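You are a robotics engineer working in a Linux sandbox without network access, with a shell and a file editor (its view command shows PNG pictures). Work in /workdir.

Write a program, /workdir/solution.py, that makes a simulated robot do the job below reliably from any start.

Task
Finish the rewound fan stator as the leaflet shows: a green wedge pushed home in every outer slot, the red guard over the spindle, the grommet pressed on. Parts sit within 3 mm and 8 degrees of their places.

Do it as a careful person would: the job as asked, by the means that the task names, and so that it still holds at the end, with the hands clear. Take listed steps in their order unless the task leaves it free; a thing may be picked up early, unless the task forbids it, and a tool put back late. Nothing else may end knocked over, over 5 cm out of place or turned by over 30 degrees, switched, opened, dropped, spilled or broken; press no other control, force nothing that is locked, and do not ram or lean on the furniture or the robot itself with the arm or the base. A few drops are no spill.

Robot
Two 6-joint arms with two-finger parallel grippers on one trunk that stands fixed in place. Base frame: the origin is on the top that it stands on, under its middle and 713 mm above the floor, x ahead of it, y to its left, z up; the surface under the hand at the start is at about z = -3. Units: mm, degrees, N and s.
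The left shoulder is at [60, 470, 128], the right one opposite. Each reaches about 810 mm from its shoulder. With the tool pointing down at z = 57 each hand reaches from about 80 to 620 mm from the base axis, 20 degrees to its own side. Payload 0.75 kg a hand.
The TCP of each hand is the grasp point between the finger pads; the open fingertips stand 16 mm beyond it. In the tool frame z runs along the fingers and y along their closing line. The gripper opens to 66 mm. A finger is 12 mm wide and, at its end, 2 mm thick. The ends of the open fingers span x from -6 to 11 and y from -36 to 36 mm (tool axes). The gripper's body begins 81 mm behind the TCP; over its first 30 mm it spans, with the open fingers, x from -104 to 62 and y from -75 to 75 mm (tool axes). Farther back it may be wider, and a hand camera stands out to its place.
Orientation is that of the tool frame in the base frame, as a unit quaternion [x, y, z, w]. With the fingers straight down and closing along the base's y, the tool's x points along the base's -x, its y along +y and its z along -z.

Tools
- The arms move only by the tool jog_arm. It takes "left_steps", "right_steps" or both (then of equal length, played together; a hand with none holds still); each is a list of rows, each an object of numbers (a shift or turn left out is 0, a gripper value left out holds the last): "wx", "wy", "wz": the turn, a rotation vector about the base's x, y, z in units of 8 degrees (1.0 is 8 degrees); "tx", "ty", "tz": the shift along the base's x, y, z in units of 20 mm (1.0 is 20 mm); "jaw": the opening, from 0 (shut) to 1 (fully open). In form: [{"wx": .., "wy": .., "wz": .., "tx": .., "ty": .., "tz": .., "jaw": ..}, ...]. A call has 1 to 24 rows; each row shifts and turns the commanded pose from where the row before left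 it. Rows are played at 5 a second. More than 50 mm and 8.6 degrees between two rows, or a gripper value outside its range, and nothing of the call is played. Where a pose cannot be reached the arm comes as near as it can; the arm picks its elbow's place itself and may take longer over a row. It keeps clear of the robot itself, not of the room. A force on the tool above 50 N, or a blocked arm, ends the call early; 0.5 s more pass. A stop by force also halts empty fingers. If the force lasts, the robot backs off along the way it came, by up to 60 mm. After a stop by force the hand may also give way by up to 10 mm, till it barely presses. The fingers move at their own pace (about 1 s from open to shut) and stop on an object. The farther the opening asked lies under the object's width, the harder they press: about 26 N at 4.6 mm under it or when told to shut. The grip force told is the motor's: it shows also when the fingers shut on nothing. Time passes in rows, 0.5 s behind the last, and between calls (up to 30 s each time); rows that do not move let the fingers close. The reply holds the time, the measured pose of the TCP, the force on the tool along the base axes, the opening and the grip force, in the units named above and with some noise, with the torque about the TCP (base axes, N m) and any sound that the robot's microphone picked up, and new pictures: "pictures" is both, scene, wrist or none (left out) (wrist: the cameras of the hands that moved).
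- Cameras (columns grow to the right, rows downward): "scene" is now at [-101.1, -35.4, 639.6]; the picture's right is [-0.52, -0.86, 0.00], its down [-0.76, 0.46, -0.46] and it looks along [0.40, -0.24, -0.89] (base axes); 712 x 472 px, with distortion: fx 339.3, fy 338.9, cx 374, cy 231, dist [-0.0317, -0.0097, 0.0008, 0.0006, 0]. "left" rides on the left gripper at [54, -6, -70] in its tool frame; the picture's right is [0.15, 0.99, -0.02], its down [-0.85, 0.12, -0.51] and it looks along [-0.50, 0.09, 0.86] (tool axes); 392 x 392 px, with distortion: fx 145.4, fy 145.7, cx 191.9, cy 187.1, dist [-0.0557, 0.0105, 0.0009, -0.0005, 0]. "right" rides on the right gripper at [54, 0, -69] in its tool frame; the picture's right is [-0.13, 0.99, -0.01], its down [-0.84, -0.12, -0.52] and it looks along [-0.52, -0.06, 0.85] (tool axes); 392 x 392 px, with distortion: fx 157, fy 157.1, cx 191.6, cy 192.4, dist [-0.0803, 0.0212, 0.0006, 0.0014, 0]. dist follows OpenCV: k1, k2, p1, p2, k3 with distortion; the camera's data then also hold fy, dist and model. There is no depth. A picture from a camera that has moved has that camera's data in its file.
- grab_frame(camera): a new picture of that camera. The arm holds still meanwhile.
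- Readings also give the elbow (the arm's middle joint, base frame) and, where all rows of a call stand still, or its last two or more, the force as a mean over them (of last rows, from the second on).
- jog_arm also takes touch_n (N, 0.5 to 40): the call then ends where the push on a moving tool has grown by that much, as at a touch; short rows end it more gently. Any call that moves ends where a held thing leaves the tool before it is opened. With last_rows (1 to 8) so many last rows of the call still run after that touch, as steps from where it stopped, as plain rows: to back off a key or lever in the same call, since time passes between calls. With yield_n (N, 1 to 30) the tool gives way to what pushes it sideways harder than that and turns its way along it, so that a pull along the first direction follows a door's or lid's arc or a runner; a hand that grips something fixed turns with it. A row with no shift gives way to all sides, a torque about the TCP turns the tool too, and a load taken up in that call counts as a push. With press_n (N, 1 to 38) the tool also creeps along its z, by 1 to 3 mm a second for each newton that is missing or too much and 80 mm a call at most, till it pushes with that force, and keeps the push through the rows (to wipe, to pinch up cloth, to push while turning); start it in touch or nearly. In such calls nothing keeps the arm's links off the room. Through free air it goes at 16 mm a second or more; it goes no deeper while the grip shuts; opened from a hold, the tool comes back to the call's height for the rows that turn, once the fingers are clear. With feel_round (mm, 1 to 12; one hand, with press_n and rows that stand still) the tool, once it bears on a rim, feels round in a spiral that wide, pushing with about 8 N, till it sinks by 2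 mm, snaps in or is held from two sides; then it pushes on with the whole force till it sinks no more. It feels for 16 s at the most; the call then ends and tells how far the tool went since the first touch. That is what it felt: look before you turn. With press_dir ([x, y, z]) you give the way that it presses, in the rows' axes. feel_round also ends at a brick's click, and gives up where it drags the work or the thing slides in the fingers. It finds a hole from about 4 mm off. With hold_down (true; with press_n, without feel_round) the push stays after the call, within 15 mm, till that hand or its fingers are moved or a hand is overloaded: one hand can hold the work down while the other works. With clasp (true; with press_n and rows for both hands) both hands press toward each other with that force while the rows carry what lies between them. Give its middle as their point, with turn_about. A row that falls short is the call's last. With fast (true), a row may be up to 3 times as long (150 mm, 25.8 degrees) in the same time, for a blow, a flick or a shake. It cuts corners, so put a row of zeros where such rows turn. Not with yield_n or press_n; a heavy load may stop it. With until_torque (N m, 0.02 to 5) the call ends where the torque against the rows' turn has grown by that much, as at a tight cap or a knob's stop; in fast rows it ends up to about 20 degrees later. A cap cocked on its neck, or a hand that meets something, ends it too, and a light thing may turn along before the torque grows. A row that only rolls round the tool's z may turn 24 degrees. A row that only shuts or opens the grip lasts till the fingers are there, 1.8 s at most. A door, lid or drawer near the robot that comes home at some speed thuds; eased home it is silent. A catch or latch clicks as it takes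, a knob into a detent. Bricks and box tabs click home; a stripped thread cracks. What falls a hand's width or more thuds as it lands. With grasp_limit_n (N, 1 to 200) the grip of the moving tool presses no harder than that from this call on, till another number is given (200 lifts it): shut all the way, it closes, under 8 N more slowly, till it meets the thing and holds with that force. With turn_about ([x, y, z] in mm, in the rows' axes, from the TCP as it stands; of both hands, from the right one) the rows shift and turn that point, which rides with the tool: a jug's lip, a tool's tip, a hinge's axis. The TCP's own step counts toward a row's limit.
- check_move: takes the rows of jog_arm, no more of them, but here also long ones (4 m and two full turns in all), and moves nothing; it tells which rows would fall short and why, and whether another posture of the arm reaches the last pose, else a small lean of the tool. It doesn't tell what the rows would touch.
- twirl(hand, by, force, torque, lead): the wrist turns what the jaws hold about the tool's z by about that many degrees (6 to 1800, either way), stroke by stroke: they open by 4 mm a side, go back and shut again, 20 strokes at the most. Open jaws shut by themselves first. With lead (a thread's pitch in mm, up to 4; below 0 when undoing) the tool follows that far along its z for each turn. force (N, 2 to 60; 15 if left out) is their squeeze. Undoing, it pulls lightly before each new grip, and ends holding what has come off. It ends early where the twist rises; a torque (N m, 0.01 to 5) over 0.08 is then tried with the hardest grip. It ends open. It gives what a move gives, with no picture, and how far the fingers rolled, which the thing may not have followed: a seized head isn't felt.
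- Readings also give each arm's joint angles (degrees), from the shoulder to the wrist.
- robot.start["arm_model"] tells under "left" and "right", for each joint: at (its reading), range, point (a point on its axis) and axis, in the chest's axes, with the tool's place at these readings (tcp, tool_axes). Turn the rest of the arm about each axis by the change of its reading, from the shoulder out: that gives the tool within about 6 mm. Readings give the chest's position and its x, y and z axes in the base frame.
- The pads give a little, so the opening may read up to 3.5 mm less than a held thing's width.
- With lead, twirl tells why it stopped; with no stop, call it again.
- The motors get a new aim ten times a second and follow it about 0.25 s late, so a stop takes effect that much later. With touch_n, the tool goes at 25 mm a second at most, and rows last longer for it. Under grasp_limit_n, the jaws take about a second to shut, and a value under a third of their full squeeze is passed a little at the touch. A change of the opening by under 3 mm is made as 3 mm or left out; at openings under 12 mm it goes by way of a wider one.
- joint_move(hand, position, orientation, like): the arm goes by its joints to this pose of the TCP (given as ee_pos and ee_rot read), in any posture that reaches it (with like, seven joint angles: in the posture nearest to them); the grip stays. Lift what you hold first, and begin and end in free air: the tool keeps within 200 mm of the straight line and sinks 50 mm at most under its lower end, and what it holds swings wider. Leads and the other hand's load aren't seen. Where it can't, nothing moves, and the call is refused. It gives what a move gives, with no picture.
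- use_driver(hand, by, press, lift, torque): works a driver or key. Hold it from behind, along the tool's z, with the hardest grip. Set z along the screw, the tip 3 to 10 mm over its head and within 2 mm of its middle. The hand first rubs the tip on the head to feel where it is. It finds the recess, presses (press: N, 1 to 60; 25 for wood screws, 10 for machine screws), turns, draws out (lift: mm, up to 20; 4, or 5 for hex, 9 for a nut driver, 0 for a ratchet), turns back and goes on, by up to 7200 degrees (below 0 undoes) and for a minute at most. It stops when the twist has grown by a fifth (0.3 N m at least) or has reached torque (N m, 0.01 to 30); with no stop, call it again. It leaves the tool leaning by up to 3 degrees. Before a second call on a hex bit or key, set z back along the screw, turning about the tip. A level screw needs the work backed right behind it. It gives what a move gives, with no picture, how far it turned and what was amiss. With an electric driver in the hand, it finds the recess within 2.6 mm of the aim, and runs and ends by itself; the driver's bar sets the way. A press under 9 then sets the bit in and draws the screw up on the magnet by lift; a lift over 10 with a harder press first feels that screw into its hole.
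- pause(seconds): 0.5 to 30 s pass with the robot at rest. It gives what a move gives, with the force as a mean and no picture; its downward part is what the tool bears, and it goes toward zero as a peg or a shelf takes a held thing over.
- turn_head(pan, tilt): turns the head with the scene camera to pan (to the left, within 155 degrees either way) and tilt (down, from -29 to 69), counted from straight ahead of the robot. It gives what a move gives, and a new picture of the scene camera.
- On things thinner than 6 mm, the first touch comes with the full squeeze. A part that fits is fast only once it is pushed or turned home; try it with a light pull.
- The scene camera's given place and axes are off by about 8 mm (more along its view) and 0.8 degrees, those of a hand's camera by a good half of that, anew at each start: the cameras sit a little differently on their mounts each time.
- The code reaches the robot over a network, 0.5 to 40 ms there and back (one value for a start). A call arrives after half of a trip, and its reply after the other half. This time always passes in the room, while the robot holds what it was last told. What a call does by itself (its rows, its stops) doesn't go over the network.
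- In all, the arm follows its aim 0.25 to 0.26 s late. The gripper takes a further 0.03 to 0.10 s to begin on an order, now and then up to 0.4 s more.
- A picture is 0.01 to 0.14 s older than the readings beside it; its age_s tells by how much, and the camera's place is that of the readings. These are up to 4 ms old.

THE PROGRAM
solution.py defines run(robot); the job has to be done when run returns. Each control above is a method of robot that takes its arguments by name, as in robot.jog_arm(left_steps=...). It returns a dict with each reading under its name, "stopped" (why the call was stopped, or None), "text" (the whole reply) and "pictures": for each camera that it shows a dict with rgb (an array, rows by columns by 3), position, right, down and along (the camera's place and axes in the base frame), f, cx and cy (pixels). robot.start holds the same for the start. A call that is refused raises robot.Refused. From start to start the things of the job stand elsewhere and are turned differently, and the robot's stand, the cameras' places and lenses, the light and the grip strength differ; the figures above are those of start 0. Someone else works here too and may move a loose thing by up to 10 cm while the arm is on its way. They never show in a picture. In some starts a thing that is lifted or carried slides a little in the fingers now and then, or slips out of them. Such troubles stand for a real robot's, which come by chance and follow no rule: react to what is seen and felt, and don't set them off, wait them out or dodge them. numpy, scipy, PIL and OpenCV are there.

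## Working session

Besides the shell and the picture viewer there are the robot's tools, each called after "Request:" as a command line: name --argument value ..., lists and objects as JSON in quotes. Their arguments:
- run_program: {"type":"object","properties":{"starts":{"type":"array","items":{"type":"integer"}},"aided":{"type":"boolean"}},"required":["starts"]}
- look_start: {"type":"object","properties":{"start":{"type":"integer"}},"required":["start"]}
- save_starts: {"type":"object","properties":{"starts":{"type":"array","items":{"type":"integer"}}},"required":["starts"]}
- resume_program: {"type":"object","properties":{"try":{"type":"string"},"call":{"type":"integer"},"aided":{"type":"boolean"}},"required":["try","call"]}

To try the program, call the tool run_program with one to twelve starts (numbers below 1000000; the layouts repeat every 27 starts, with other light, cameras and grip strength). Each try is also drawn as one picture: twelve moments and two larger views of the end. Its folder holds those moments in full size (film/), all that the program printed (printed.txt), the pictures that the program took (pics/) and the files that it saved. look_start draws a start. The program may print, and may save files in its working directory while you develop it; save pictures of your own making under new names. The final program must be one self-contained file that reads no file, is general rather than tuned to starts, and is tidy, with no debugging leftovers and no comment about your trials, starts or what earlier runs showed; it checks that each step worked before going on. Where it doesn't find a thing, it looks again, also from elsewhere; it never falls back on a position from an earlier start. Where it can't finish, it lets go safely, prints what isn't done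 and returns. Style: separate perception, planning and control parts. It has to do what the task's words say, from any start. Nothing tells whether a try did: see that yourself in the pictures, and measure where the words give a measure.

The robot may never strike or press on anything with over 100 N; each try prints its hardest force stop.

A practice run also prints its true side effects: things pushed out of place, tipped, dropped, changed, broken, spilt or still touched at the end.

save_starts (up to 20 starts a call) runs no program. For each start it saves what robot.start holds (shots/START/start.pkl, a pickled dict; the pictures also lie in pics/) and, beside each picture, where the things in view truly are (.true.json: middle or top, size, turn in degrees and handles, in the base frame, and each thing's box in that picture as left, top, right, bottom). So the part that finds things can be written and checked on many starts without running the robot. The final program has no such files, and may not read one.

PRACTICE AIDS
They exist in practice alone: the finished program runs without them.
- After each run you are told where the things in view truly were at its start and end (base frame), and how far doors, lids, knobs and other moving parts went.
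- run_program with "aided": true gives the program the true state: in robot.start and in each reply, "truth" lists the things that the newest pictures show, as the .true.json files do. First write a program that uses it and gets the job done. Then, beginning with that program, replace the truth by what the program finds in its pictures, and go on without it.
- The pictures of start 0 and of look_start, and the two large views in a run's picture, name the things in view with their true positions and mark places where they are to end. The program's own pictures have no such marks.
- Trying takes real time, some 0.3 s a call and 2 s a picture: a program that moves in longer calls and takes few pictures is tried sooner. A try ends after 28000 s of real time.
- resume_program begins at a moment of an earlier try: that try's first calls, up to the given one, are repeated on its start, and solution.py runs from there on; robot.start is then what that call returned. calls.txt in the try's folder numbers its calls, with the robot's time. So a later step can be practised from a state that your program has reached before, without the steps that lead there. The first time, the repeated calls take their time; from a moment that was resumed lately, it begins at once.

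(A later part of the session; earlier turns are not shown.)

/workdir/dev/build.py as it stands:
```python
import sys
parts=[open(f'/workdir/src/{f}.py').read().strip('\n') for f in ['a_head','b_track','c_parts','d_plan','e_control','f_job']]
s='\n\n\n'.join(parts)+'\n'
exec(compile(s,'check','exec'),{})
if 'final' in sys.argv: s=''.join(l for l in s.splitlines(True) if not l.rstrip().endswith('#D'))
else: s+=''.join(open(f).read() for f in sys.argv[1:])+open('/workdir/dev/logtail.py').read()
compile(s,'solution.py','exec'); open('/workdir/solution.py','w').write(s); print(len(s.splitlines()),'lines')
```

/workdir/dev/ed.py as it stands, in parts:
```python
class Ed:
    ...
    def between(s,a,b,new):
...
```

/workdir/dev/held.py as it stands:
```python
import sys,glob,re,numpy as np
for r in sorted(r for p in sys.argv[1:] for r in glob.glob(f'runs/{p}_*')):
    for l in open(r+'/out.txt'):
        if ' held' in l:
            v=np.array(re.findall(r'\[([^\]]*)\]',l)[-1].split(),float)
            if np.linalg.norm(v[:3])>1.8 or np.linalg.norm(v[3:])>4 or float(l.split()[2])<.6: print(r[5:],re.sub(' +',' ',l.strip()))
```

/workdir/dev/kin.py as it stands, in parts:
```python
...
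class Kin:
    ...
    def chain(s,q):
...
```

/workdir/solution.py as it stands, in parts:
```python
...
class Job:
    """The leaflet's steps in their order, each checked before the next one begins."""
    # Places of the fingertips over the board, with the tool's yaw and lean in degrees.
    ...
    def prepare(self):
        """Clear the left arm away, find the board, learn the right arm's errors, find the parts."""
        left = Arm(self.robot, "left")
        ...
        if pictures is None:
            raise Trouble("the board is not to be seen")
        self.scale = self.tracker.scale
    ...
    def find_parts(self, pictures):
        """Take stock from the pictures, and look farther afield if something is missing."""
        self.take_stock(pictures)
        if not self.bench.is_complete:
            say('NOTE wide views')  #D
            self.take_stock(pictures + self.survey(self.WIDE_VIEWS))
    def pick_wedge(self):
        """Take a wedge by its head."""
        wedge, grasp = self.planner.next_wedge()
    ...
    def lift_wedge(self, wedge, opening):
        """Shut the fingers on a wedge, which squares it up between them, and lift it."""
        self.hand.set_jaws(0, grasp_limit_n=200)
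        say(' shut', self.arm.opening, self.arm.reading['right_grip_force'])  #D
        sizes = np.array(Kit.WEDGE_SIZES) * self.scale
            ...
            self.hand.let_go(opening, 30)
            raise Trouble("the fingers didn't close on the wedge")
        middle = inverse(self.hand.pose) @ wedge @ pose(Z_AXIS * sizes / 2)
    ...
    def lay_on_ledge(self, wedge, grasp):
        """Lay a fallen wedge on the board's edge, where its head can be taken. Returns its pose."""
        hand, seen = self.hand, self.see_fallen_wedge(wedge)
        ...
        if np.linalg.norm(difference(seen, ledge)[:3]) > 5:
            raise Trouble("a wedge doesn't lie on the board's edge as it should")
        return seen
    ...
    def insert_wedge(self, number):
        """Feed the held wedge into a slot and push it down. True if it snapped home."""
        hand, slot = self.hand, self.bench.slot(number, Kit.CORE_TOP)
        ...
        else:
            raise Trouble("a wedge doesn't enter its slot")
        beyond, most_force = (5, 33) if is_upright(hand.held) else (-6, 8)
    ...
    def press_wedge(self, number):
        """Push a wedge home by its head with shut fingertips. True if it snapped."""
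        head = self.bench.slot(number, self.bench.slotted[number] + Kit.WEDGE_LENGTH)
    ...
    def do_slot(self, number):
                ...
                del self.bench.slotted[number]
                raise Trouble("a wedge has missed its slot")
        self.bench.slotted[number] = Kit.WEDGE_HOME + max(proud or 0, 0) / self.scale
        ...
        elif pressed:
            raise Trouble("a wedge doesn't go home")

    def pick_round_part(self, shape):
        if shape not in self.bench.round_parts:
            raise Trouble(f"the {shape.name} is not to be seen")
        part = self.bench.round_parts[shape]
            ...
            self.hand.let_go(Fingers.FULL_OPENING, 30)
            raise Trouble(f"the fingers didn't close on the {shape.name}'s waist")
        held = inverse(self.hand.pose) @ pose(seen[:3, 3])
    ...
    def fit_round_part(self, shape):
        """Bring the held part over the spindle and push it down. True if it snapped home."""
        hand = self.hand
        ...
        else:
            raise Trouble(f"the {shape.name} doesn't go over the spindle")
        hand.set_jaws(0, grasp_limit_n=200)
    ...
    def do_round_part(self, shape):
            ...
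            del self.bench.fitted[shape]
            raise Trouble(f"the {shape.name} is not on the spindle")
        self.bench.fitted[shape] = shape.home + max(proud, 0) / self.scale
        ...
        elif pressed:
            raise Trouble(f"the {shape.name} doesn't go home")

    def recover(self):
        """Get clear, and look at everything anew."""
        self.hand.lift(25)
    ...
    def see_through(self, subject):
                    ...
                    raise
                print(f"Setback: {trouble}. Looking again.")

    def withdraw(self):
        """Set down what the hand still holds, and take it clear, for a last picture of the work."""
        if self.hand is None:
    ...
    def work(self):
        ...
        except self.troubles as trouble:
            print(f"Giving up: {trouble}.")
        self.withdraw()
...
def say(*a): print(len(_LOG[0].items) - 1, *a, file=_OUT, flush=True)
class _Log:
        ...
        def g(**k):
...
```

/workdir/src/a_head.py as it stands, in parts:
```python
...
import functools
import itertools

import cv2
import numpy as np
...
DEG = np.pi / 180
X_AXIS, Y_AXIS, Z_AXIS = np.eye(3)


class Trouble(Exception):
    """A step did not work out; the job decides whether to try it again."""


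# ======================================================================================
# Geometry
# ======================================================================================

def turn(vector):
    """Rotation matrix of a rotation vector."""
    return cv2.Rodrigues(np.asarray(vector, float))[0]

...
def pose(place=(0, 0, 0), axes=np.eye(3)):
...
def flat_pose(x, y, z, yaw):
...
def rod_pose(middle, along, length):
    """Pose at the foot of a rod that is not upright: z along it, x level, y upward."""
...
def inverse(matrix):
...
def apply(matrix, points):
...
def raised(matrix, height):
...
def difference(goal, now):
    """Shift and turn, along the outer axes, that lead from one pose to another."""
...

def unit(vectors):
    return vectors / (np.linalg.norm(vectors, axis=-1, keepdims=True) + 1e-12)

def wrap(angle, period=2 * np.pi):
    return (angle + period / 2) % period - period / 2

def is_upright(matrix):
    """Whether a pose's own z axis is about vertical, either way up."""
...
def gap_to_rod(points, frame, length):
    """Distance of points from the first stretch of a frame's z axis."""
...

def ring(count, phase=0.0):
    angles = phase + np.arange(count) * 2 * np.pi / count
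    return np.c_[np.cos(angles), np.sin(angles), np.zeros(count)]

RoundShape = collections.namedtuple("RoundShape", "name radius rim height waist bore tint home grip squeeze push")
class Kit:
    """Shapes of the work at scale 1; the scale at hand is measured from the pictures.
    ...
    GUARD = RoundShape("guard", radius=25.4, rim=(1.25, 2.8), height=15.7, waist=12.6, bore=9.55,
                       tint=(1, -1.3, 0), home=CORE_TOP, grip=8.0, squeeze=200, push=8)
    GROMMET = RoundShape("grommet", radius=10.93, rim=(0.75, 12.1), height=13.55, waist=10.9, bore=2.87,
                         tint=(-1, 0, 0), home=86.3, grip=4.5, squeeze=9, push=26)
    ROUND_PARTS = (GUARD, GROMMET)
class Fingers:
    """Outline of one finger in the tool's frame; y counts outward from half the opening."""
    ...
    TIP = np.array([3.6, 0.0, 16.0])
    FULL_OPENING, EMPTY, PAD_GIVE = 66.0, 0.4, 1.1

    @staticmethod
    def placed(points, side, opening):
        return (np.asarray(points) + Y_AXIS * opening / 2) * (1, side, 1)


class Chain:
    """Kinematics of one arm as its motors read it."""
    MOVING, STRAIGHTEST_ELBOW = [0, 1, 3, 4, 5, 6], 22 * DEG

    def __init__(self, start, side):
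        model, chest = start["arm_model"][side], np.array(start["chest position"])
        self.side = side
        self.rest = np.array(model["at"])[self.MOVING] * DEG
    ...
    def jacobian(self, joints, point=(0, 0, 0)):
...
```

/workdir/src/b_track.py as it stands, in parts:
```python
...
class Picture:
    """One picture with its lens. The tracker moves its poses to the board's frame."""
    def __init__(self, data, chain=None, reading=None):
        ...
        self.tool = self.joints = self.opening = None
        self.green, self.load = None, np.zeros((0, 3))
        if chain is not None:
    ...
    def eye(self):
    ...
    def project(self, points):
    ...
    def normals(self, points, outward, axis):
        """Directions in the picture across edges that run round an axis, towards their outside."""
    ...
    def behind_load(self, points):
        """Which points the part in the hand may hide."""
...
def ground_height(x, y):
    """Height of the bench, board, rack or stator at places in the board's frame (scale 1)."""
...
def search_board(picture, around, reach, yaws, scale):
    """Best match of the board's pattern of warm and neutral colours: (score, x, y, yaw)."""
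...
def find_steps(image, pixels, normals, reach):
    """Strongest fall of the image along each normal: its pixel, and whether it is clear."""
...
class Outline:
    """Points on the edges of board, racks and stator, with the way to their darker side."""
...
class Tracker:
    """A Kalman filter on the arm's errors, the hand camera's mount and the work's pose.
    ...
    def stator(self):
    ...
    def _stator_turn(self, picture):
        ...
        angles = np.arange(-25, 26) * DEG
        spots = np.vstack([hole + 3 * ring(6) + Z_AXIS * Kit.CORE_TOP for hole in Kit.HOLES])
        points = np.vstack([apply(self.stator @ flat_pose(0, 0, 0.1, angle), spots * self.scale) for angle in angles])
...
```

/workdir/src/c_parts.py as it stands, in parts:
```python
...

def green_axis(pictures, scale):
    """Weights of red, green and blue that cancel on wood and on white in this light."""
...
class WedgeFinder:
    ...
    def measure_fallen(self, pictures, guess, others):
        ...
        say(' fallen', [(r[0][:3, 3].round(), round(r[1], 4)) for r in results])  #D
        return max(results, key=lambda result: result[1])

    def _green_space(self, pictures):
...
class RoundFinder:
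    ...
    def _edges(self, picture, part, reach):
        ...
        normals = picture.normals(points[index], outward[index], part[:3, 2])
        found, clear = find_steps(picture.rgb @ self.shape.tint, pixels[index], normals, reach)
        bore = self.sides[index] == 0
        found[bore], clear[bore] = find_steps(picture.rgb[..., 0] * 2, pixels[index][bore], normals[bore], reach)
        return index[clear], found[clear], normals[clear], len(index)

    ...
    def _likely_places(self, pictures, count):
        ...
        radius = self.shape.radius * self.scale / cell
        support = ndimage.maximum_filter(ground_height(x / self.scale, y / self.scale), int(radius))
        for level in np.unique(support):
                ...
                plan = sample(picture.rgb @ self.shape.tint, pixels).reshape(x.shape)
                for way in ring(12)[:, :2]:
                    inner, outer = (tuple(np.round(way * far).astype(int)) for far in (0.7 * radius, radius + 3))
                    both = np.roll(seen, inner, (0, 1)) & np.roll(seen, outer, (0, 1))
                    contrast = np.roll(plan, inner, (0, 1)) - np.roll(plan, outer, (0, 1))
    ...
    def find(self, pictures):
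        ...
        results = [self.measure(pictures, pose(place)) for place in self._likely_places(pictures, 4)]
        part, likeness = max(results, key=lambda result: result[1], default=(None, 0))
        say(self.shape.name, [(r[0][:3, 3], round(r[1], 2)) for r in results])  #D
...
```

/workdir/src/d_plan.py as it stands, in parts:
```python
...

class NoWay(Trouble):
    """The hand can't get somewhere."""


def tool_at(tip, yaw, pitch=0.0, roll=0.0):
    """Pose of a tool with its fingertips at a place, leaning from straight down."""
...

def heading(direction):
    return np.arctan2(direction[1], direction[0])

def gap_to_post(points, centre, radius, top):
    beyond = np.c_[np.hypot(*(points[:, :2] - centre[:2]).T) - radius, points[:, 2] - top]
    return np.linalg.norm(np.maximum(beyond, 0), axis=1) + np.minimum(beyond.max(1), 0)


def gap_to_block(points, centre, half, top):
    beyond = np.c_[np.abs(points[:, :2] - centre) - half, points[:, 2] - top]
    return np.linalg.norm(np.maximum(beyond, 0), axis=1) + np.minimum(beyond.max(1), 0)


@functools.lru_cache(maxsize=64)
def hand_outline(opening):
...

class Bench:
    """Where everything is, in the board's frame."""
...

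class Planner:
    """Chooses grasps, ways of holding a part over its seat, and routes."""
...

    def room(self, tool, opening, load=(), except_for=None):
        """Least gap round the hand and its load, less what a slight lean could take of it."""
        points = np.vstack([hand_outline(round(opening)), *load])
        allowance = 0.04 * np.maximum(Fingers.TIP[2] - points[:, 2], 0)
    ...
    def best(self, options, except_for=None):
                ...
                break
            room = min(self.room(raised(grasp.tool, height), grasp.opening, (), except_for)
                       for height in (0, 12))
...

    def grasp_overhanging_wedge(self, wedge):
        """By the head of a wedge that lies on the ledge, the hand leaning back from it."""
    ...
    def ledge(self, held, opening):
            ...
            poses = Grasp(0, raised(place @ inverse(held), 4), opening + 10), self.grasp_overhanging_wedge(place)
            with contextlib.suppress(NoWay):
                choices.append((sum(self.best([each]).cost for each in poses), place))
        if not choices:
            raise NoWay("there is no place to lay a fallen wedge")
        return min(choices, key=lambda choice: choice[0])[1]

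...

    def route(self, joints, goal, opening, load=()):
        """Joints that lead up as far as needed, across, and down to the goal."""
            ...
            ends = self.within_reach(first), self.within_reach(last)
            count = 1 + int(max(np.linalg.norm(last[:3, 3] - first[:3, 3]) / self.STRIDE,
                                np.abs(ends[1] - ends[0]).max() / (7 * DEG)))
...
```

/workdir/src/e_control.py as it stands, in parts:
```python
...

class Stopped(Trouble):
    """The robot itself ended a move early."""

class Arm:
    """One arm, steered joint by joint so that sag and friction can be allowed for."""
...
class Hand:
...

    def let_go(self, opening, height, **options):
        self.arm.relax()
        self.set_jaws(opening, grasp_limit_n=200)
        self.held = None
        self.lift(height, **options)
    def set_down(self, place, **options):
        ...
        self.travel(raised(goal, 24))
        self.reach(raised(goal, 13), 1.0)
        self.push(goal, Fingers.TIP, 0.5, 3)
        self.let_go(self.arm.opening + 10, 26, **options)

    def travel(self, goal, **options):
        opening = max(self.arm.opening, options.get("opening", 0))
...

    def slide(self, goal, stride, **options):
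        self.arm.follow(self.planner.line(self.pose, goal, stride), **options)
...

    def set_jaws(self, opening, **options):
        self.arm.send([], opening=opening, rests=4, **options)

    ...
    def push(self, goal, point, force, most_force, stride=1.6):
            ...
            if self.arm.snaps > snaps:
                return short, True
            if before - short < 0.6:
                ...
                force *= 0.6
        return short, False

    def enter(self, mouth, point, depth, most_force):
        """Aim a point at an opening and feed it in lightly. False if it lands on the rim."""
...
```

View /workdir/runs/027_start63/film.png

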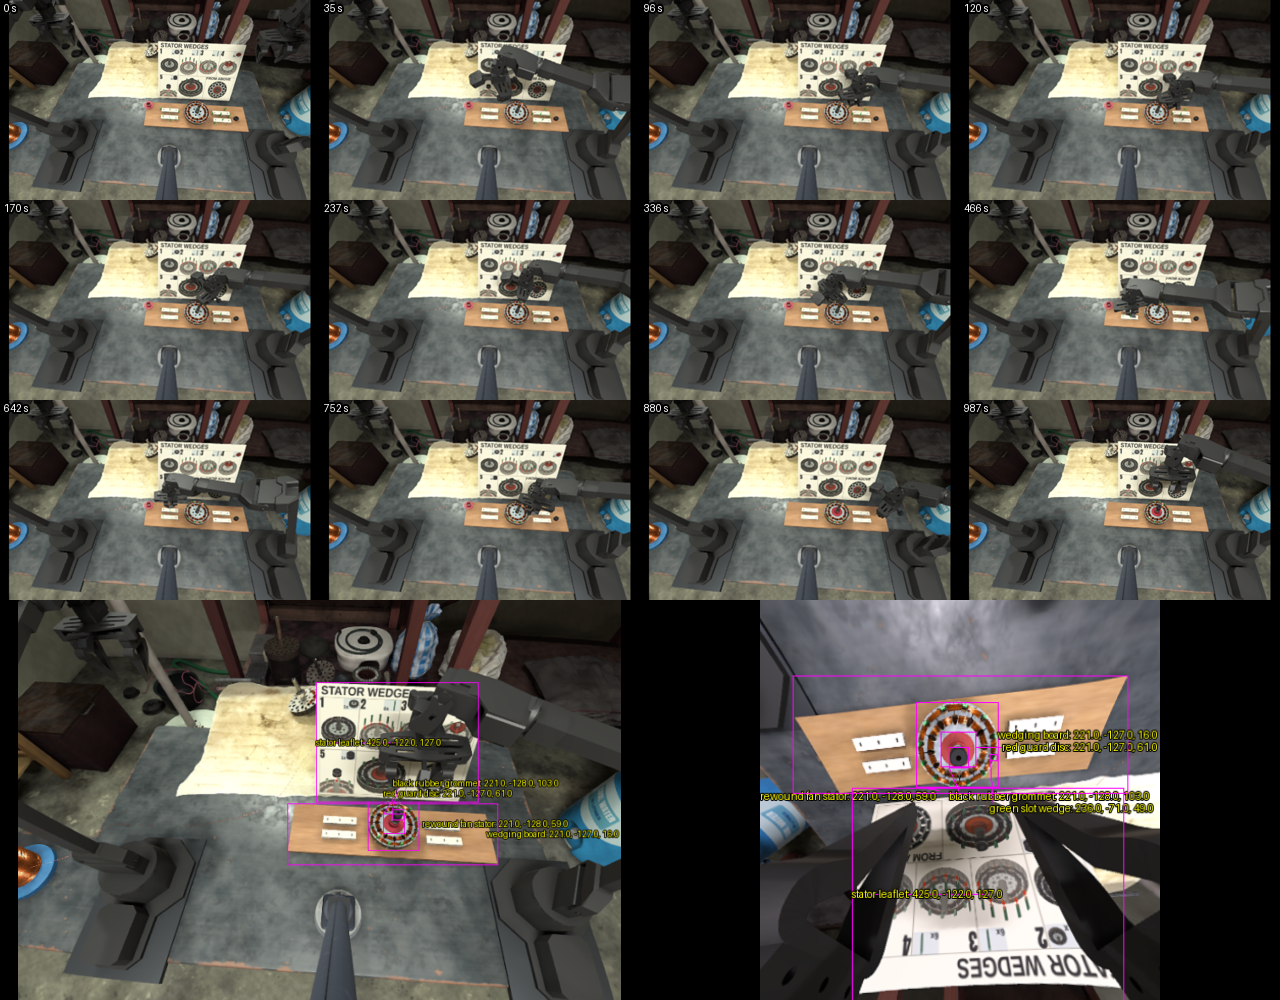

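```bash
cd /workdir && cat > dev/leaf.py <<'E'
import glob,json,pickle
exec(open('src/a_head.py').read()); exec(open('src/b_track.py').read())
ims=[]
for r in sorted(glob.glob('runs/027_*'))+sorted(glob.glob('runs/022_*')):
    st=pickle.load(open(r+'/log.pkl','rb'))[0][2]; l=[t for t in st['truth'] if 'leaflet' in t['name']][0]
    p=Picture(st['pictures']['scene']); F=flat_pose(*l['centre'],l['yaw']*DEG); w,d,h=l['size']
    u,v=np.meshgrid(np.linspace(-.5,.5,400),np.linspace(.5,-.5,300))
    px=p.project(apply(F,np.stack([u*w,v*d,v*h],-1))).astype(np.float32)
    ims.append(cv2.remap(np.asarray(st['pictures']['scene']['rgb'],np.uint8)[...,::-1],px[...,0],px[...,1],cv2.INTER_CUBIC))
ims=[cv2.resize(i,(320,240),interpolation=cv2.INTER_AREA) for i in ims[:20]]
cv2.imwrite('dev/m.png',np.vstack([np.hstack(ims[i:i+5]) for i in range(0,20,5)]))
E
python dev/leaf.py
```

```text
(no output)
```

View /workdir/dev/m.png

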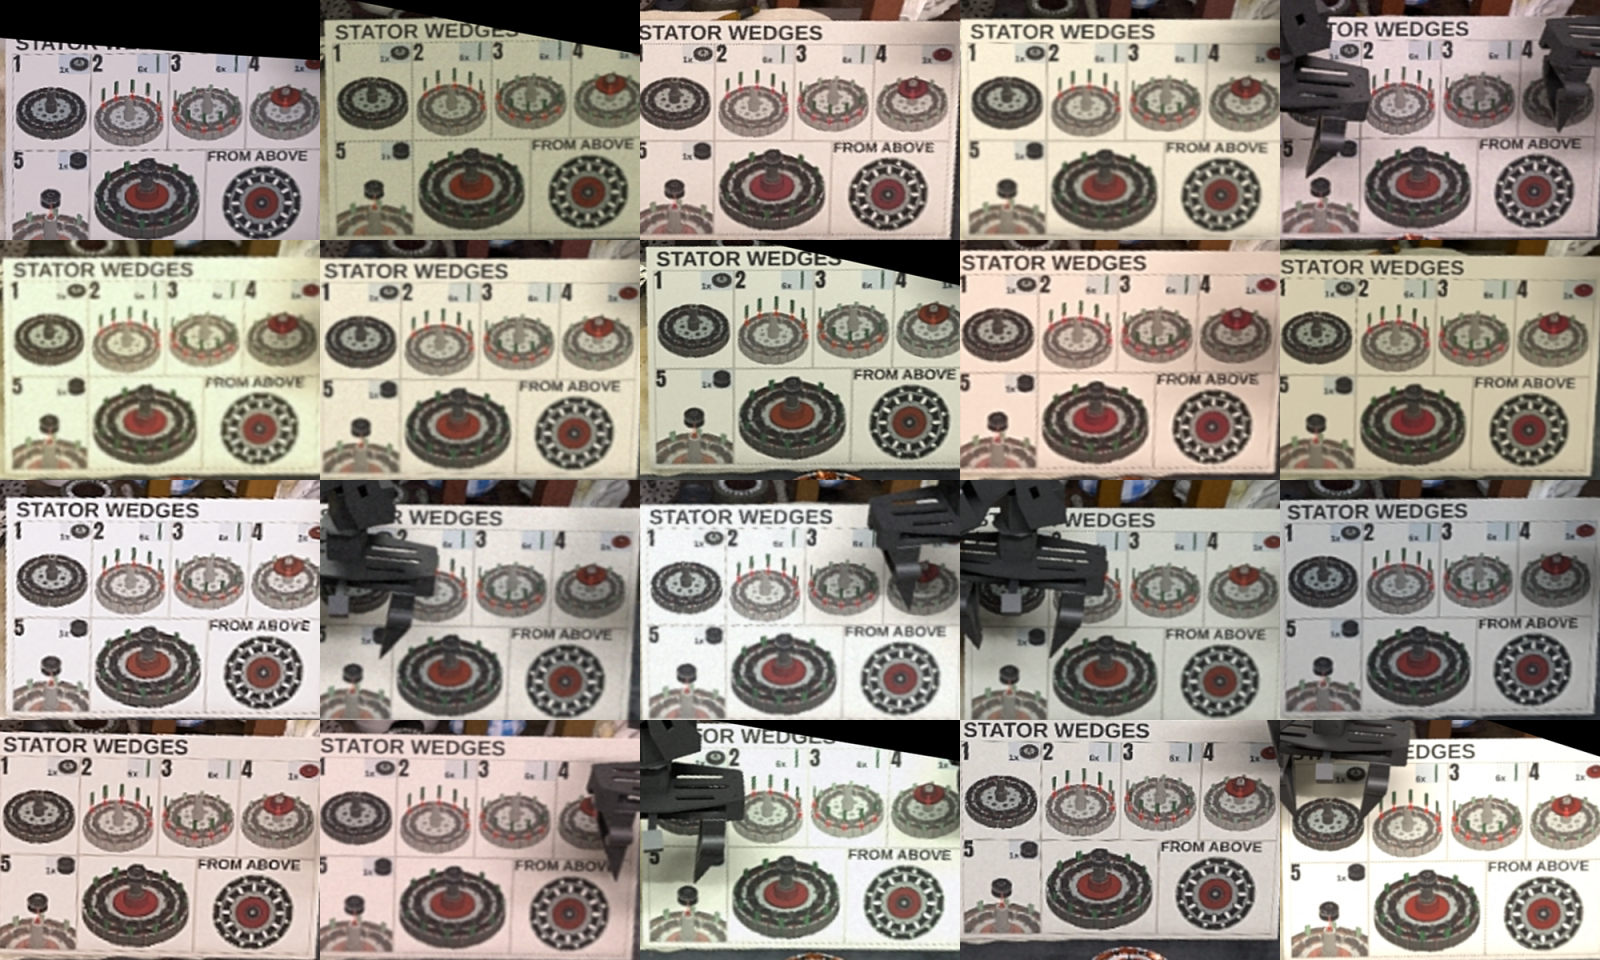

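```bash
cd /workdir && grep -n 'STEP guard' runs/027_start57/out.txt; awk '/STEP guard/,/STEP grommet/' runs/027_start57/out.txt | grep -v 'follow\|shift\| aim\|route\| look' | sed 's/  */ /g' | cut -c1-110 | awk 'NR<12 || NR>28'; python dev/held.py 027 | cut -c1-200 | head -20; python dev/build.py final >/dev/null; awk 'length>110 {print FNR": "$0}' solution.py
```

```text
619:388 STEP guard 781.4
388 STEP guard 781.4
388 best 0.0 8.8 [64.46 44.02 60.14 0.06 75.2 7.02] 38.6128382154503 [ 0. 0. -1.]
390 hover 1.0 [-0.16 -0.14 0. ]
394 reached [0.69 1.84 4.49]
396 reached [ 0.54 1.13 -0.01]
397 shut 26.6 32.1
398 held 0.9 [ 1.67 0. 23.39] [ 0.25 0.11 -0.1 0.15 0.71 -0. ] 26.6
398 best 0.0 17.7 [ 49.42 -4.95 113.14 -0.14 70.73 6.59] 26.6 [-0. 0.01 -1. ]
401 held 0.39 [ 1.92 0.11 23.28] [ 0.68 -0.18 0.12 -0.35 -0.08 0. ] 26.6
402 lowered [0.18 0.61 1.8 ]
403 push 0.5 [ 0.07 0.49 -1.62] [1.04, 0.89, 5.15] 26.6
422 push 5.0 [-0.91 -1.64 -8.82] [2.76, 3.55, 21.05] 26.6
423 push 6.8 [-0.89 -1.69 -8.74] [4.6, 3.85, 25.97] 26.6
423 pushed 5.7 False 26.6
430 seated guard 0.89 -0.7
430 STEP grommet 868.2
027_start57 401 held 0.39 [ 1.92 0.11 23.28] [ 0.68 -0.18 0.12 -0.35 -0.08 0. ] 26.6
027_start58 111 held 0.0 [ 3.61 0.32 43.66] [-0.22 -0.64 0.03 1.17 -0.4 0.01] 1.3
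027_start58 396 held 0.35 [ 3.04 0. 19.67] [ 0.1 0.22 0.21 -0.02 -0.06 -0. ] 19.0
027_start58 399 held 0.57 [ 3.04 0. 19.67] [ 0.12 0.11 -0.17 0.01 0.46 -0. ] 22.6
027_start59 502 held 0.52 [ 4.02 0. 20.78] [-0.4 0.06 0.08 -0.02 -0.18 0. ] 21.0
027_start60 118 held 0.0 [ 1.75 -0.12 44.01] [ 0.07 -0.19 0.06 0.2 -0.01 0. ] 1.4
027_start60 297 held 0.0 [ 3.25 0.12 45.23] [-0.44 0.19 -0.08 -0.1 -0.3 0. ] 1.4
027_start61 107 held 0.0 [ 2.84 -0.25 41.44] [-0.08 -0.32 -0.02 0.45 -0.08 0.01] 1.1
027_start61 244 held 0.0 [ 3.75 -0.29 42.95] [-0.76 0.44 -0.13 -0.6 -0.78 0. ] 1.1
027_start61 270 held 0.0 [ 4.74 0.02 43.55] [-0.18 0.21 -0.02 -0.19 -0.16 0. ] 1.1
027_start62 292 held 0.0 [ 2.54 -0.02 45.37] [-0.61 -0.06 0.05 -0.05 -1.01 -0. ] 1.4
027_start62 380 held 0.59 [ 3.18 0.1 23.81] [ 0.02 0.06 0.25 0.34 -0.18 -0.05] 28.4
027_start62 426 held 0.52 [ 3.58 0. 20.38] [-0.28 0.11 0.08 -0.01 -0.13 0. ] 19.1
027_start63 112 held 0.0 [ 2.73 0.05 43.42] [-0.28 -0.05 0.07 0.06 -0.59 -0. ] 1.4
027_start64 115 held 0.0 [ 2.2 0.4 45.71] [-0.2 -0.49 0.12 0.68 -0.45 0.02] 1.4
027_start66 110 held 0.0 [ 2.55 -0.01 43.83] [ 0.06 -0.55 0.08 0.83 -0. 0. ] 1.3
027_start67 120 held 0.0 [ 3.41 -0.26 43.86] [-0.54 0.03 0.04 -0.09 -0.87 -0.01] 1.2
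105: RoundShape = collections.namedtuple("RoundShape", "name radius rim height waist bore tint home grip squeeze push")
538:         due = picture.frames(pixels, 5) & (picture.finger_gap(points) > 1.5 + 0.7 * reach) & ~picture.behind_load(points)
558:         points = np.vstack([apply(self.stator @ flat_pose(0, 0, 0.1, angle), spots * self.scale) for angle in angles])
572:         return self.state * fading, self.covariance * np.outer(fading, fading) + np.diag((1 - fading ** 2) * self.SPREAD ** 2)
627:         taken = [picture for picture in pictures if self._adopt(picture, self._fit(picture, (4, 2), guess), 0.7, 30)]
885:         return [points[region] for region in sorted(regions, key=lambda region: -np.percentile(green[region], 80))]
932:         found[bore], clear[bore] = find_steps(picture.rgb[..., 0] * 2, pixels[index][bore], normals[bore], reach)
960:             points = np.c_[x.ravel(), y.ravel(), np.full(x.size, (level + np.mean(self.shape.rim)) * self.scale)]
968:                     inner, outer = (tuple(np.round(way * far).astype(int)) for far in (0.7 * radius, radius + 3))
1071:                 gap_to_post(points, middle, Kit.HUB_RADIUS * scale, (Kit.SPINDLE_TOP + 4 * len(self.fitted)) * scale),
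1120:         options = [Grasp((skew / 14) ** 2 + (pitch / 6) ** 2 + (roll / (4 if free else 1.5)) ** 2 + (12 - opening) / 3,
1121:                          tool_at(tip, heading(wedge[:3, 0]) + (flip + skew) * DEG, pitch * DEG, roll * DEG), opening)
1134:                                  heading(wedge[:3, 2]) + (yaw + flip) * DEG, pitch * DEG, roll * DEG), opening)
1151:             poses = Grasp(0, raised(place @ inverse(held), 4), opening + 10), self.grasp_overhanging_wedge(place)
1160:         wedges = sorted(self.bench.loose_wedges, key=lambda each: (not self.bench.stands_free(each), -each[0, 3]))
1397:         return self.tracker.tool(joints + self.SHOULDER * height / self.arm.chain.jacobian(joints, point)[2, 1])
1599:         found = {shape: finder.find(pictures) for shape, finder in self.finders.items() if shape not in self.bench.fitted}
1614:             seen, likeness = self.wedge_finder.measure([self.look()], wedge, np.array([1, 1, 0.1, 0, 0, 4 * DEG]), self.bench.wedges)
1692:             hand.slide(hand.over(slot @ flip @ inverse(hand.held), hand.held[:3, 3], self.HOVER), 3.0, pictures="wrist")
1710:         others = self.bench.loose_wedges + [self.bench.slot(*each) for each in self.bench.slotted.items() if each[0] != number]
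1711:         seen, likeness = max((self.wedge_finder.measure(pictures, self.bench.slot(number, Kit.WEDGE_HOME + proud),
1777:         seen, likeness = self.finders[shape].measure([picture], picture.tool @ held, np.array([0.7, 0.7, 0.5, 1 * DEG, 1 * DEG, 0]))
1784:         top = self.planner.present(self.bench.spindle(Kit.SPINDLE_TOP), hand.held, np.arange(24) * 15 * DEG, self.arm.opening)
1789:             hand.slide(hand.over(top @ inverse(hand.held), hand.held[:3, 3], self.HOVER), 3.0, pictures="wrist")
1799:         short, snapped = hand.push(raised(mouth, (shape.home - Kit.SPINDLE_TOP) * self.scale - 3), foot, 1, shape.push, 2.6)
1806:         seen, likeness = max((self.finders[shape].measure(pictures, self.bench.spindle(height), self.ON_SPINDLE)
1807:                               for height in np.arange(shape.home, Kit.SPINDLE_TOP, 9)), key=lambda result: result[1])
1814:             tool = self.planner.touch(self.bench.spindle(height + shape.height), np.arange(24) * 15 * DEG, opening)
1876:         print(f"Not done: {', '.join(undone)}." if undone else "All wedges, the guard and the grommet are home.")
```

```bash
cd /workdir && cp -r src /tmp/src_027 && cp -r src dev/src_027 && cat > src/c_state.py <<'E'
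# ======================================================================================
# Perception: the state of the work
# ======================================================================================

class Bench:
    """Where everything is, in the board's frame.

    A seat is a slot's number or a round part's shape. `seated` tells for each occupied
    seat how far its part stands proud of its home.
    """
    LEAFLET_FOOT, LEAFLET_NORMAL = np.array([0, 90.0, -8.0]), unit(np.array([0, -0.81, 0.59]))
    MAST_RADIUS = 45.0

    def __init__(self, tracker):
        self.tracker = tracker
        self.loose_wedges, self.loose_parts, self.seated = [], {}, {}

    @property
    def wedges(self):
        return self.loose_wedges + [raised(self.slot(number, Kit.WEDGE_HOME), self.seated[number])
                                    for number in Kit.SLOTS if number in self.seated]

    @property
    def part_count(self):
        return len(self.loose_wedges) + len(self.loose_parts) + len(self.seated)

    def slot(self, number, height):
        """Pose of a wedge in line with a slot, its nose at a height of the kit."""
        return (self.tracker.stator @ flat_pose(0, 0, 0, Kit.SLOT_ANGLES[number] - np.pi / 2)
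                @ pose(np.array([0, Kit.SLOT_RADIUS, height]) * self.tracker.scale))

    def spindle(self, height):
        """Pose on the spindle's axis at a height of the kit."""
        return raised(self.tracker.stator, height * self.tracker.scale)

    def stands_free(self, wedge):
        """Whether a wedge stands on its nose with no rack round it."""
        return ground_height(*wedge[:2, 3] / self.tracker.scale) <= 0

    def gaps(self, points, except_for=None):
        """Distance of each point from the nearest thing."""
        scale, middle = self.tracker.scale, self.tracker.stator[:3, 3]
        spindle_top = Kit.SPINDLE_TOP + (8 if Kit.GROMMET in self.seated else 0)
        gaps = [points[:, 2] + Kit.BOARD_THICK * scale,
                (points - self.LEAFLET_FOOT) @ self.LEAFLET_NORMAL,
                gap_to_post(points, inverse(self.tracker.board)[:3, 3], self.MAST_RADIUS, 1e3),
                gap_to_post(points, middle, Kit.CORE_RADIUS * scale, Kit.COIL_TOP * scale),
                gap_to_post(points, middle, Kit.HUB_RADIUS * scale, spindle_top * scale),
                scale * gap_to_block(points / scale, (0, 0), Kit.BOARD_HALF, 0)]
        gaps += [scale * gap_to_block(points / scale, rack, Kit.RACK_HALF, Kit.RACK_TOP)
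                 for rack in Kit.RACKS]
        gaps += [gap_to_rod(points, wedge, Kit.WEDGE_LENGTH * scale - 2) - 3
                 for wedge in self.wedges if wedge is not except_for]
        gaps += [gap_to_post(points, part[:3, 3], shape.radius * scale, part[2, 3] + shape.height * scale)
                 for shape, part in self.loose_parts.items() if part is not except_for]
        return np.min(gaps, 0)


class Inspector:
    """Reads from pictures where the parts are, and keeps the bench up to date."""
    # How far a part may be from where it is expected: shifts and turns along its own axes.
    IN_SLOT = np.array([0.3, 0.5, 5, 1 * DEG, 0.5 * DEG, 2 * DEG])
    ON_SPINDLE = np.array([0.5, 0.5, 4, 1 * DEG, 1 * DEG, 0])
    WEDGE_AT_REST = np.array([1, 1, 0.1, 0, 0, 4 * DEG])
    PART_AT_REST = np.array([2, 2, 0.1, 0, 0, 0])
    PART_IN_HAND = np.array([0.7, 0.7, 0.5, 1 * DEG, 1 * DEG, 0])

    def __init__(self, bench, pictures):
        self.bench, self.scale = bench, bench.tracker.scale
        self.wedge_finder = WedgeFinder(self.scale, pictures)
        self.part_finders = {shape: RoundFinder(shape, self.scale) for shape in Kit.ROUND_PARTS}

    def take_stock(self, pictures, open_seats):
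        """See anew what is in the seats that aren't finished, and what lies about."""
        bench = self.bench
        bench.loose_wedges, bench.loose_parts = [], {}
        for seat in open_seats:
            if seat in Kit.SLOTS:
                self.check_slot(seat, pictures)
            elif not self.check_spindle(seat, pictures):
                part = self.part_finders[seat].find(pictures)
                if part is not None:
                    bench.loose_parts[seat] = part
        bench.loose_wedges = self.wedge_finder.find_all(pictures, bench.wedges)

    def check_slot(self, number, pictures):
        """Whether a wedge is seen in a slot; the bench is told how proud it stands."""
        self.bench.seated.pop(number, None)
        guesses = [self.bench.slot(number, Kit.WEDGE_HOME + proud) for proud in (0, 9, 18)]
        seen, likeness = likest(self.wedge_finder.measure(pictures, guess, self.IN_SLOT, self.bench.wedges)
                                for guess in guesses)
        say(' seated', number, round(likeness, 2), round(seen[2, 3] - Kit.WEDGE_HOME * self.scale, 1))  #D
        if likeness > 0.6:
            self.bench.seated[number] = max(seen[2, 3] - Kit.WEDGE_HOME * self.scale, 0)
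        return number in self.bench.seated

    def check_spindle(self, shape, pictures):
        """Whether a round part is seen on the spindle; the bench is told how proud it sits."""
        self.bench.seated.pop(shape, None)
        guesses = [self.bench.spindle(height) for height in np.arange(shape.home, Kit.SPINDLE_TOP, 9)]
        seen, likeness = likest(self.part_finders[shape].measure(pictures, guess, self.ON_SPINDLE)
                                for guess in guesses)
        say(' seated', shape.name, round(likeness, 2), round(seen[2, 3] - shape.home * self.scale, 1))  #D
        if likeness > 0.5:
            self.bench.seated[shape] = max(seen[2, 3] - shape.home * self.scale, 0)
        return shape in self.bench.seated

    def standing_wedge(self, picture, wedge):
        """The pose of a standing wedge, measured from close by."""
        seen, likeness = self.wedge_finder.measure([picture], wedge, self.WEDGE_AT_REST, self.bench.wedges)
        say(' hover', round(likeness, 2), wedge[:3, 3], difference(seen, wedge) * [1, 1, 1, 57, 57, 57])  #D
        if likeness < 0.6:
            raise Trouble("a wedge is no longer where it stood")
        return seen

    def fallen_wedge(self, pictures, wedge):
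        """The pose of a fallen wedge, measured from close by."""
        seen, likeness = self.wedge_finder.measure_fallen(pictures, wedge, self.bench.wedges)
        if likeness < 0.6:
            raise Trouble("a wedge is no longer where it lay")
        return seen

    def resting_part(self, picture, shape, part):
        """The pose of a loose round part, measured from close by."""
        seen, likeness = self.part_finders[shape].measure([picture], part, self.PART_AT_REST)
        say(' hover', round(likeness, 2), difference(seen, part)[:3])  #D
        if likeness < 0.6:
            raise Trouble(f"the {shape.name} is no longer where it lay")
        return seen

    def held_wedge(self, picture, held, negligible):
        """A wedge's pose in the hand, corrected where it is clearly seen to have slid."""
        pinched, play = np.abs(held[1, :3]), 0.7 if is_upright(held) else 2.0
        spread = np.r_[0.3 * pinched + play * (1 - pinched), 1.5 * DEG, 1.5 * DEG, 0]
        seen, likeness = self.wedge_finder.measure([picture], picture.tool @ held, spread, self.bench.wedges,
                                                   pivot=Z_AXIS * (Kit.WEDGE_LENGTH * self.scale - 3))
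        seen = inverse(picture.tool) @ seen
        say(' held', round(likeness, 2), held[:3, 3], difference(seen, held) * [1, 1, 1, 57, 57, 57], picture.opening)  #D
        return seen if likeness > 0.7 and distance(seen, held) > negligible else held

    def held_part(self, picture, shape, held):
        """A round part's pose in the hand, corrected where it is clearly seen."""
        seen, likeness = self.part_finders[shape].measure([picture], picture.tool @ held, self.PART_IN_HAND)
        seen = inverse(picture.tool) @ seen
        say(' held', round(likeness, 2), held[:3, 3], difference(seen, held) * [1, 1, 1, 57, 57, 57], picture.opening)  #D
        return seen if likeness > 0.5 else held
E
cat > src/f_job.py <<'E'
# ======================================================================================
# The job
# ======================================================================================

class Fitter:
    """What the fitting of wedges and of round parts have in common."""
    HOVER = 9.0

    def __init__(self, scout, inspector):
        self.scout, self.hand, self.arm, self.planner = scout, scout.hand, scout.hand.arm, scout.hand.planner
        self.inspector, self.bench, self.scale = inspector, inspector.bench, inspector.scale

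    def carry_to(self, seat):
        self.arm.pin_command()
        self.hand.travel(raised(seat @ inverse(self.hand.held), self.HOVER + 10))

    def hover(self, seat):
        """Hold the part just over a seat. Returns a picture of both."""
        hand = self.hand
        tool = hand.over(seat @ inverse(hand.held), hand.held[:3, 3], self.HOVER)
        hand.slide(tool, 3.0, pictures="wrist")
        hand.check_grip()
        return self.scout.look()

    def press_down(self, tool, opening, depth):
        """Push on a part's top with the fingertips. True if it snapped home."""
        self.hand.travel(raised(tool, 18), opening=opening, pictures="wrist")
        self.scout.look()
        self.hand.reach(raised(tool, 4), within=0.6)
        push = self.hand.push(raised(tool, -depth), Fingers.TIP, force=2, most_force=36)
        say(' pressed', round(push.short - 6, 1), push.snapped)  #D
        self.arm.relax()
        self.hand.lift(24, pictures="wrist", opening=20, jaws_from=6)
        return push.snapped


class WedgeFitter(Fitter):
    """Takes a wedge, feeds it into a slot and pushes it home."""

    def attempt(self, number):
        """One go at a slot. True once its wedge is home."""
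        pressing = number in self.bench.seated
        if not pressing and self.hand.held is None:
            self.pick()
        snapped = self.press(number) if pressing else self.insert(number)
        seen = self.inspector.check_slot(number, [self.scout.look()])
        if not (seen or snapped or self.inspector.check_slot(number, self.scout.survey(Scout.STATOR_VIEWS))):
            raise Trouble("a wedge has missed its slot")
        proud = self.bench.seated.setdefault(number, 0.0)
        home = (snapped and proud < 5) or (pressing and proud < 3)
        if pressing and not home:
            raise Trouble("a wedge doesn't go home")
        return home

    def pick(self):
        """Take a wedge by its head."""
        hand, (wedge, grasp) = self.hand, self.planner.next_wedge()
        hand.travel(raised(grasp.tool, 22), opening=grasp.opening, pictures="wrist")
        self.bench.loose_wedges = [other for other in self.bench.loose_wedges if other is not wedge]
        if is_upright(wedge):
            seen = self.inspector.standing_wedge(self.scout.look(), wedge)
            hand.reach(seen @ inverse(wedge) @ grasp.tool, within=0.8)
        else:
            seen = self.lay_on_ledge(wedge)
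            grasp = self.planner.grasp_overhanging_wedge(seen)
            hand.travel(raised(grasp.tool, 22), opening=grasp.opening)
            hand.reach(grasp.tool, within=0.8)
        self.lift(seen, grasp.opening)
        hand.held = self.inspector.held_wedge(self.scout.look(), hand.held, negligible=0)

    def lift(self, wedge, opening):
        """Shut the fingers on a wedge, which squares it up between them, and lift it."""
        hand, sizes = self.hand, np.array(Kit.WEDGE_SIZES) * self.scale
        hand.set_jaws(0)
        say(' shut', self.arm.opening, self.arm.reading['right_grip_force'])  #D
        misfits = np.abs(sizes - Fingers.PAD_GIVE - self.arm.opening)
        if self.arm.opening < Fingers.EMPTY or misfits.min() > 2.5:
            hand.let_go(opening, 30)
            raise Trouble("the fingers didn't close on the wedge")
        middle = inverse(hand.pose) @ wedge @ pose(Z_AXIS * sizes / 2)
        held = Fingers.square_up(middle, misfits.argmin()) @ pose(-Z_AXIS * sizes / 2)
        hand.take(held, np.linspace(0, Z_AXIS * sizes, 6))
        hand.lift(16, stride=2.5)
        hand.lift(30, stride=8.0, pictures="wrist")
        hand.check_grip()

    def lay_on_ledge(self, wedge):
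        """Lay a fallen wedge on the board's edge, where its head can be taken. Returns its pose."""
        hand, seen = self.hand, self.inspector.fallen_wedge(self.scout.close_in(), wedge)
        grasp = self.planner.grasp_fallen_wedge(seen)
        hand.travel(raised(grasp.tool, 10), opening=grasp.opening)
        hand.reach(grasp.tool, within=1.0)
        hand.push(raised(grasp.tool, -7), Fingers.TIP, force=0.5, most_force=3)
        self.arm.relax()
        self.lift(seen, grasp.opening)
        lifted = hand.pose @ hand.held
        hand.held = inverse(hand.pose) @ rod_pose(lifted[:3, 3], lifted[:3, 2], 0)
        ledge = self.planner.ledge(hand.held, self.arm.opening)
        hand.set_down(ledge, pictures="wrist")
        seen = self.inspector.fallen_wedge(self.scout.close_in(), ledge)
        if distance(seen, ledge) > 5:
            raise Trouble("a wedge doesn't lie on the board's edge as it should")
        return seen

    def insert(self, number):
        """Feed the held wedge into a slot and push it down. True if it snapped home."""
        hand, slot = self.hand, self.bench.slot(number, Kit.CORE_TOP)
        flip = inverse(slot) @ self.planner.present(slot, hand.held, (0, np.pi), opening=7)
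        self.carry_to(slot @ flip)
        for aside in (0, 0, 1.2, -1.2, 2.4, -2.4):
            hand.held = self.inspector.held_wedge(self.hover(slot @ flip), hand.held, negligible=1.8)
            slot, nose = self.bench.slot(number, Kit.CORE_TOP), hand.held[:3, 3]
            mouth = slot @ pose(X_AXIS * aside) @ flip @ inverse(hand.held)
            if hand.enter(mouth, nose, most_force=3):
                break
        else:
            raise Trouble("a wedge doesn't enter its slot")
        # Fingers that hold a wedge aslant would meet the coils, so they only start it.
        beyond, most_force = (5, 33) if is_upright(hand.held) else (-6, 8)
        goal = raised(mouth, (Kit.WEDGE_HOME - Kit.CORE_TOP) * self.scale - beyond)
        push = hand.push(goal, nose, force=3, most_force=most_force, stride=2.0)
        say(' pushed', round(push.short - beyond, 1), push.snapped)  #D
        self.bench.seated[number] = max(push.short - beyond, 0)
        hand.let_go(self.arm.opening + 6, 24, pictures="wrist")
        return push.snapped

    def press(self, number):
        """Push a wedge home by its head with shut fingertips. True if it snapped."""
        proud = self.bench.seated[number]
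        head = raised(self.bench.slot(number, Kit.WEDGE_HOME + Kit.WEDGE_LENGTH), proud)
        return self.press_down(self.planner.touch(head, (np.pi / 2, -np.pi / 2), 0), 0, proud + 6)


class RoundFitter(Fitter):
    """Takes the guard or the grommet, brings it over the spindle and pushes it home."""
    YAWS = np.arange(0, 360, 15) * DEG
    BEYOND = 3.0

    def attempt(self, shape):
        """One go at a round part. True once it is home."""
        pressing = shape in self.bench.seated
        if not pressing and self.hand.held is None:
            self.pick(shape)
        snapped = self.press(shape) if pressing else self.put_on(shape)
        if not self.inspector.check_spindle(shape, self.scout.survey(Scout.STATOR_VIEWS)):
            raise Trouble(f"the {shape.name} is not on the spindle")
        home = (snapped or pressing or not shape.snaps) and self.bench.seated[shape] < 2
        if pressing and not home:
            raise Trouble(f"the {shape.name} doesn't go home")
        return home

    def pick(self, shape):
        """Take a round part by its waist."""
        if shape not in self.bench.loose_parts:
            raise Trouble(f"the {shape.name} is not to be seen")
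        hand, part = self.hand, self.bench.loose_parts[shape]
        grasp = self.planner.grasp_round_part(shape, part)
        hand.travel(raised(grasp.tool, 30), opening=grasp.opening, pictures="wrist")
        seen = self.inspector.resting_part(self.scout.look(), shape, part)
        del self.bench.loose_parts[shape]
        hand.reach(seen @ inverse(part) @ grasp.tool, within=1.0)
        hand.set_jaws(0, shape.squeeze)
        say(' shut', self.arm.opening, self.arm.reading['right_grip_force'])  #D
        if not -9 < self.arm.opening - 2 * shape.waist * self.scale < 4:
            hand.let_go(Fingers.FULL_OPENING, 30)
            raise Trouble(f"the fingers didn't close on the {shape.name}'s waist")
        held = inverse(hand.pose) @ pose(seen[:3, 3])
        held[1, 3] = 0
        hand.take(held, np.vstack([ring(16) * shape.radius * self.scale * share for share in (0.4, 1)]))
        hand.lift(45, stride=6.0, pictures="wrist")
        hand.check_grip()
        hand.held = self.inspector.held_part(self.scout.look(), shape, hand.held)

    def put_on(self, shape):
        """Bring the held part over the spindle and push it down. True if it snapped home."""
        hand, top = self.hand, self.bench.spindle(Kit.SPINDLE_TOP)
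        top = self.planner.present(top, hand.held, self.YAWS, self.arm.opening)
        self.carry_to(top)
        hand.tracker.covered |= {Outline.HOLE, Outline.BORE}
        for aside in np.vstack([np.zeros((2, 3)), 1.3 * ring(4)]):
            hand.held = self.inspector.held_part(self.hover(top), shape, hand.held)
            top[:3, 3], foot = self.bench.spindle(Kit.SPINDLE_TOP)[:3, 3] + aside, hand.held[:3, 3]
            mouth = top @ inverse(hand.held)
            if hand.enter(mouth, foot, most_force=6):
                break
        else:
            raise Trouble(f"the {shape.name} doesn't go over the spindle")
        hand.set_jaws(0)
        goal = raised(mouth, (shape.home - Kit.SPINDLE_TOP) * self.scale - self.BEYOND)
        push = hand.push(goal, foot, force=1, most_force=shape.push, stride=2.6)
        say(' pushed', round(push.short - 3, 1), push.snapped, self.arm.opening)  #D
        self.bench.seated[shape] = max(push.short - self.BEYOND, 0)
        hand.let_go(2 * shape.waist * self.scale + 10, mouth[2, 3] + 25 - hand.pose[2, 3])
        return push.snapped

    def press(self, shape):
        """Push a part home with a fingertip on either side of its bore. True if it snapped."""
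        proud, opening = self.bench.seated[shape], (shape.bore + shape.waist) * self.scale - 2
        top = raised(self.bench.spindle(shape.home + shape.height), proud)
        return self.press_down(self.planner.touch(top, self.YAWS, opening), opening, proud + self.BEYOND)


class Job:
    """The leaflet's steps in their order, each checked before the next one begins."""
    PARKED = np.array([0, 0, 75, 0, 105, 0]) * DEG
    MOST_SETBACKS = 12

    def __init__(self, robot):
        self.robot, self.arm = robot, Arm(robot, "right")
        self.troubles = (Trouble, robot.Refused, np.linalg.LinAlgError)
        self.open_seats, self.setbacks = [*Kit.SLOTS, *Kit.ROUND_PARTS], 0
        self.hand = self.scout = self.inspector = None

    def work(self):
        try:
            self.prepare()
            while self.open_seats:
                self.see_through(self.open_seats[0])
                del self.open_seats[0]
        except self.troubles as trouble:
            print(f"Giving up: {trouble}.")
        self.withdraw()
        undone = [f"wedge {seat + 1}" if seat in Kit.SLOTS else f"the {seat.name}" for seat in self.open_seats]
        print(f"Not done: {', '.join(undone)}." if undone else "All wedges, the guard and the grommet are home.")

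    def prepare(self):
        """Clear the left arm away, find the board, learn the right arm's errors, find the parts."""
        left, start = Arm(self.robot, "left"), self.robot.start
        with contextlib.suppress(NoWay):
            left.follow(np.linspace(left.joints, self.PARKED, 10))
        for board in board_sightings(self.robot):
            tracker = Tracker(self.arm.chain, Picture(start["pictures"]["right"], self.arm.chain, start), board)
            bench = Bench(tracker)
            self.hand = Hand(self.arm, tracker, Planner(tracker, bench))
            self.scout = Scout(self.hand)
            pictures = self.scout.calibrate()
            if pictures:
                self.inspector = Inspector(bench, pictures)
                self.find_parts(pictures)
                return
        raise Trouble("the board is not to be seen")

    def find_parts(self, pictures):
        """Take stock from the pictures, and look farther afield if something is missing."""
        self.inspector.take_stock(pictures, self.open_seats)
        found = self.inspector.bench.part_count + (self.hand.held is not None)
        if found < len(Kit.SLOTS) + len(Kit.ROUND_PARTS):
            say('NOTE wide views')  #D
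            self.inspector.take_stock(pictures + self.scout.survey(Scout.WIDE_VIEWS), self.open_seats)

    def see_through(self, seat):
        """Work on a seat until its part is home, looking anew after each setback."""
        fitter = (WedgeFitter if seat in Kit.SLOTS else RoundFitter)(self.scout, self.inspector)
        home = doubtful = False
        while not home:
            try:
                if doubtful:
                    self.recover()
                doubtful = False
                say('STEP', getattr(seat, 'name', seat), self.arm.reading['time_s'])  #D
                home = fitter.attempt(seat)
            except self.troubles as trouble:
                say('TROUBLE', trouble)  #D
                self.setbacks, doubtful = self.setbacks + 1, True
                if self.setbacks > self.MOST_SETBACKS:
                    raise
                print(f"Setback: {trouble}. Looking again.")

    def recover(self):
        """Get clear, and look at everything anew."""
        self.hand.lift(25)
        self.arm.pin_command()
        self.robot.tag = 'again'  #D
        pictures = self.scout.survey(Scout.VIEWS)
        self.robot.tag = ''  #D
        self.find_parts(pictures)

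    def withdraw(self):
        """Set down what the hand still holds, and take it clear, for a last picture of the work."""
        if self.hand is None:
            return
        if self.hand.still_holds():
            with contextlib.suppress(*self.troubles):
                self.hand.set_down(self.hand.taken_from)
        with contextlib.suppress(*self.troubles):
            self.hand.travel(Scout.OVERVIEW, pictures="wrist")


def run(robot):
    Job(robot).work()
E
cat > src/e_scout.py <<'E'
def board_sightings(robot):
    """Rough poses of the board from the scene camera, the head turning on for each further one."""
    workspace, yaws = (280, -100, 5), np.arange(-135, -44, 2.5) * DEG
    for gaze in (None, (-30, 55), (0, 55), (-55, 55), (-30, 65)):
        reading = robot.turn_head(pan=gaze[0], tilt=gaze[1]) if gaze else robot.grab_frame(camera="scene")
        picture = Picture(reading["pictures"]["scene"])
        score, x, y, yaw = search_board(picture, workspace, 300, yaws, Kit.USUAL_SCALE)
        if score > 0.45:
            yield x, y, workspace[2], yaw


class Scout:
    """Carries the hand camera about, and keeps the tracker fed with its pictures."""
    # Places of the fingertips over the board, with the tool's yaw and lean in degrees.
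    VIEWS = [(0, 10, 200, 90, 0), (30, 0, 160, 180, 0), (140, 20, 155, 110, 0), (150, 15, 90, 90, 0),
             (185, 25, 95, 125, 10), (150, -10, 100, 65, -10), (-120, 10, 160, 210, 0),
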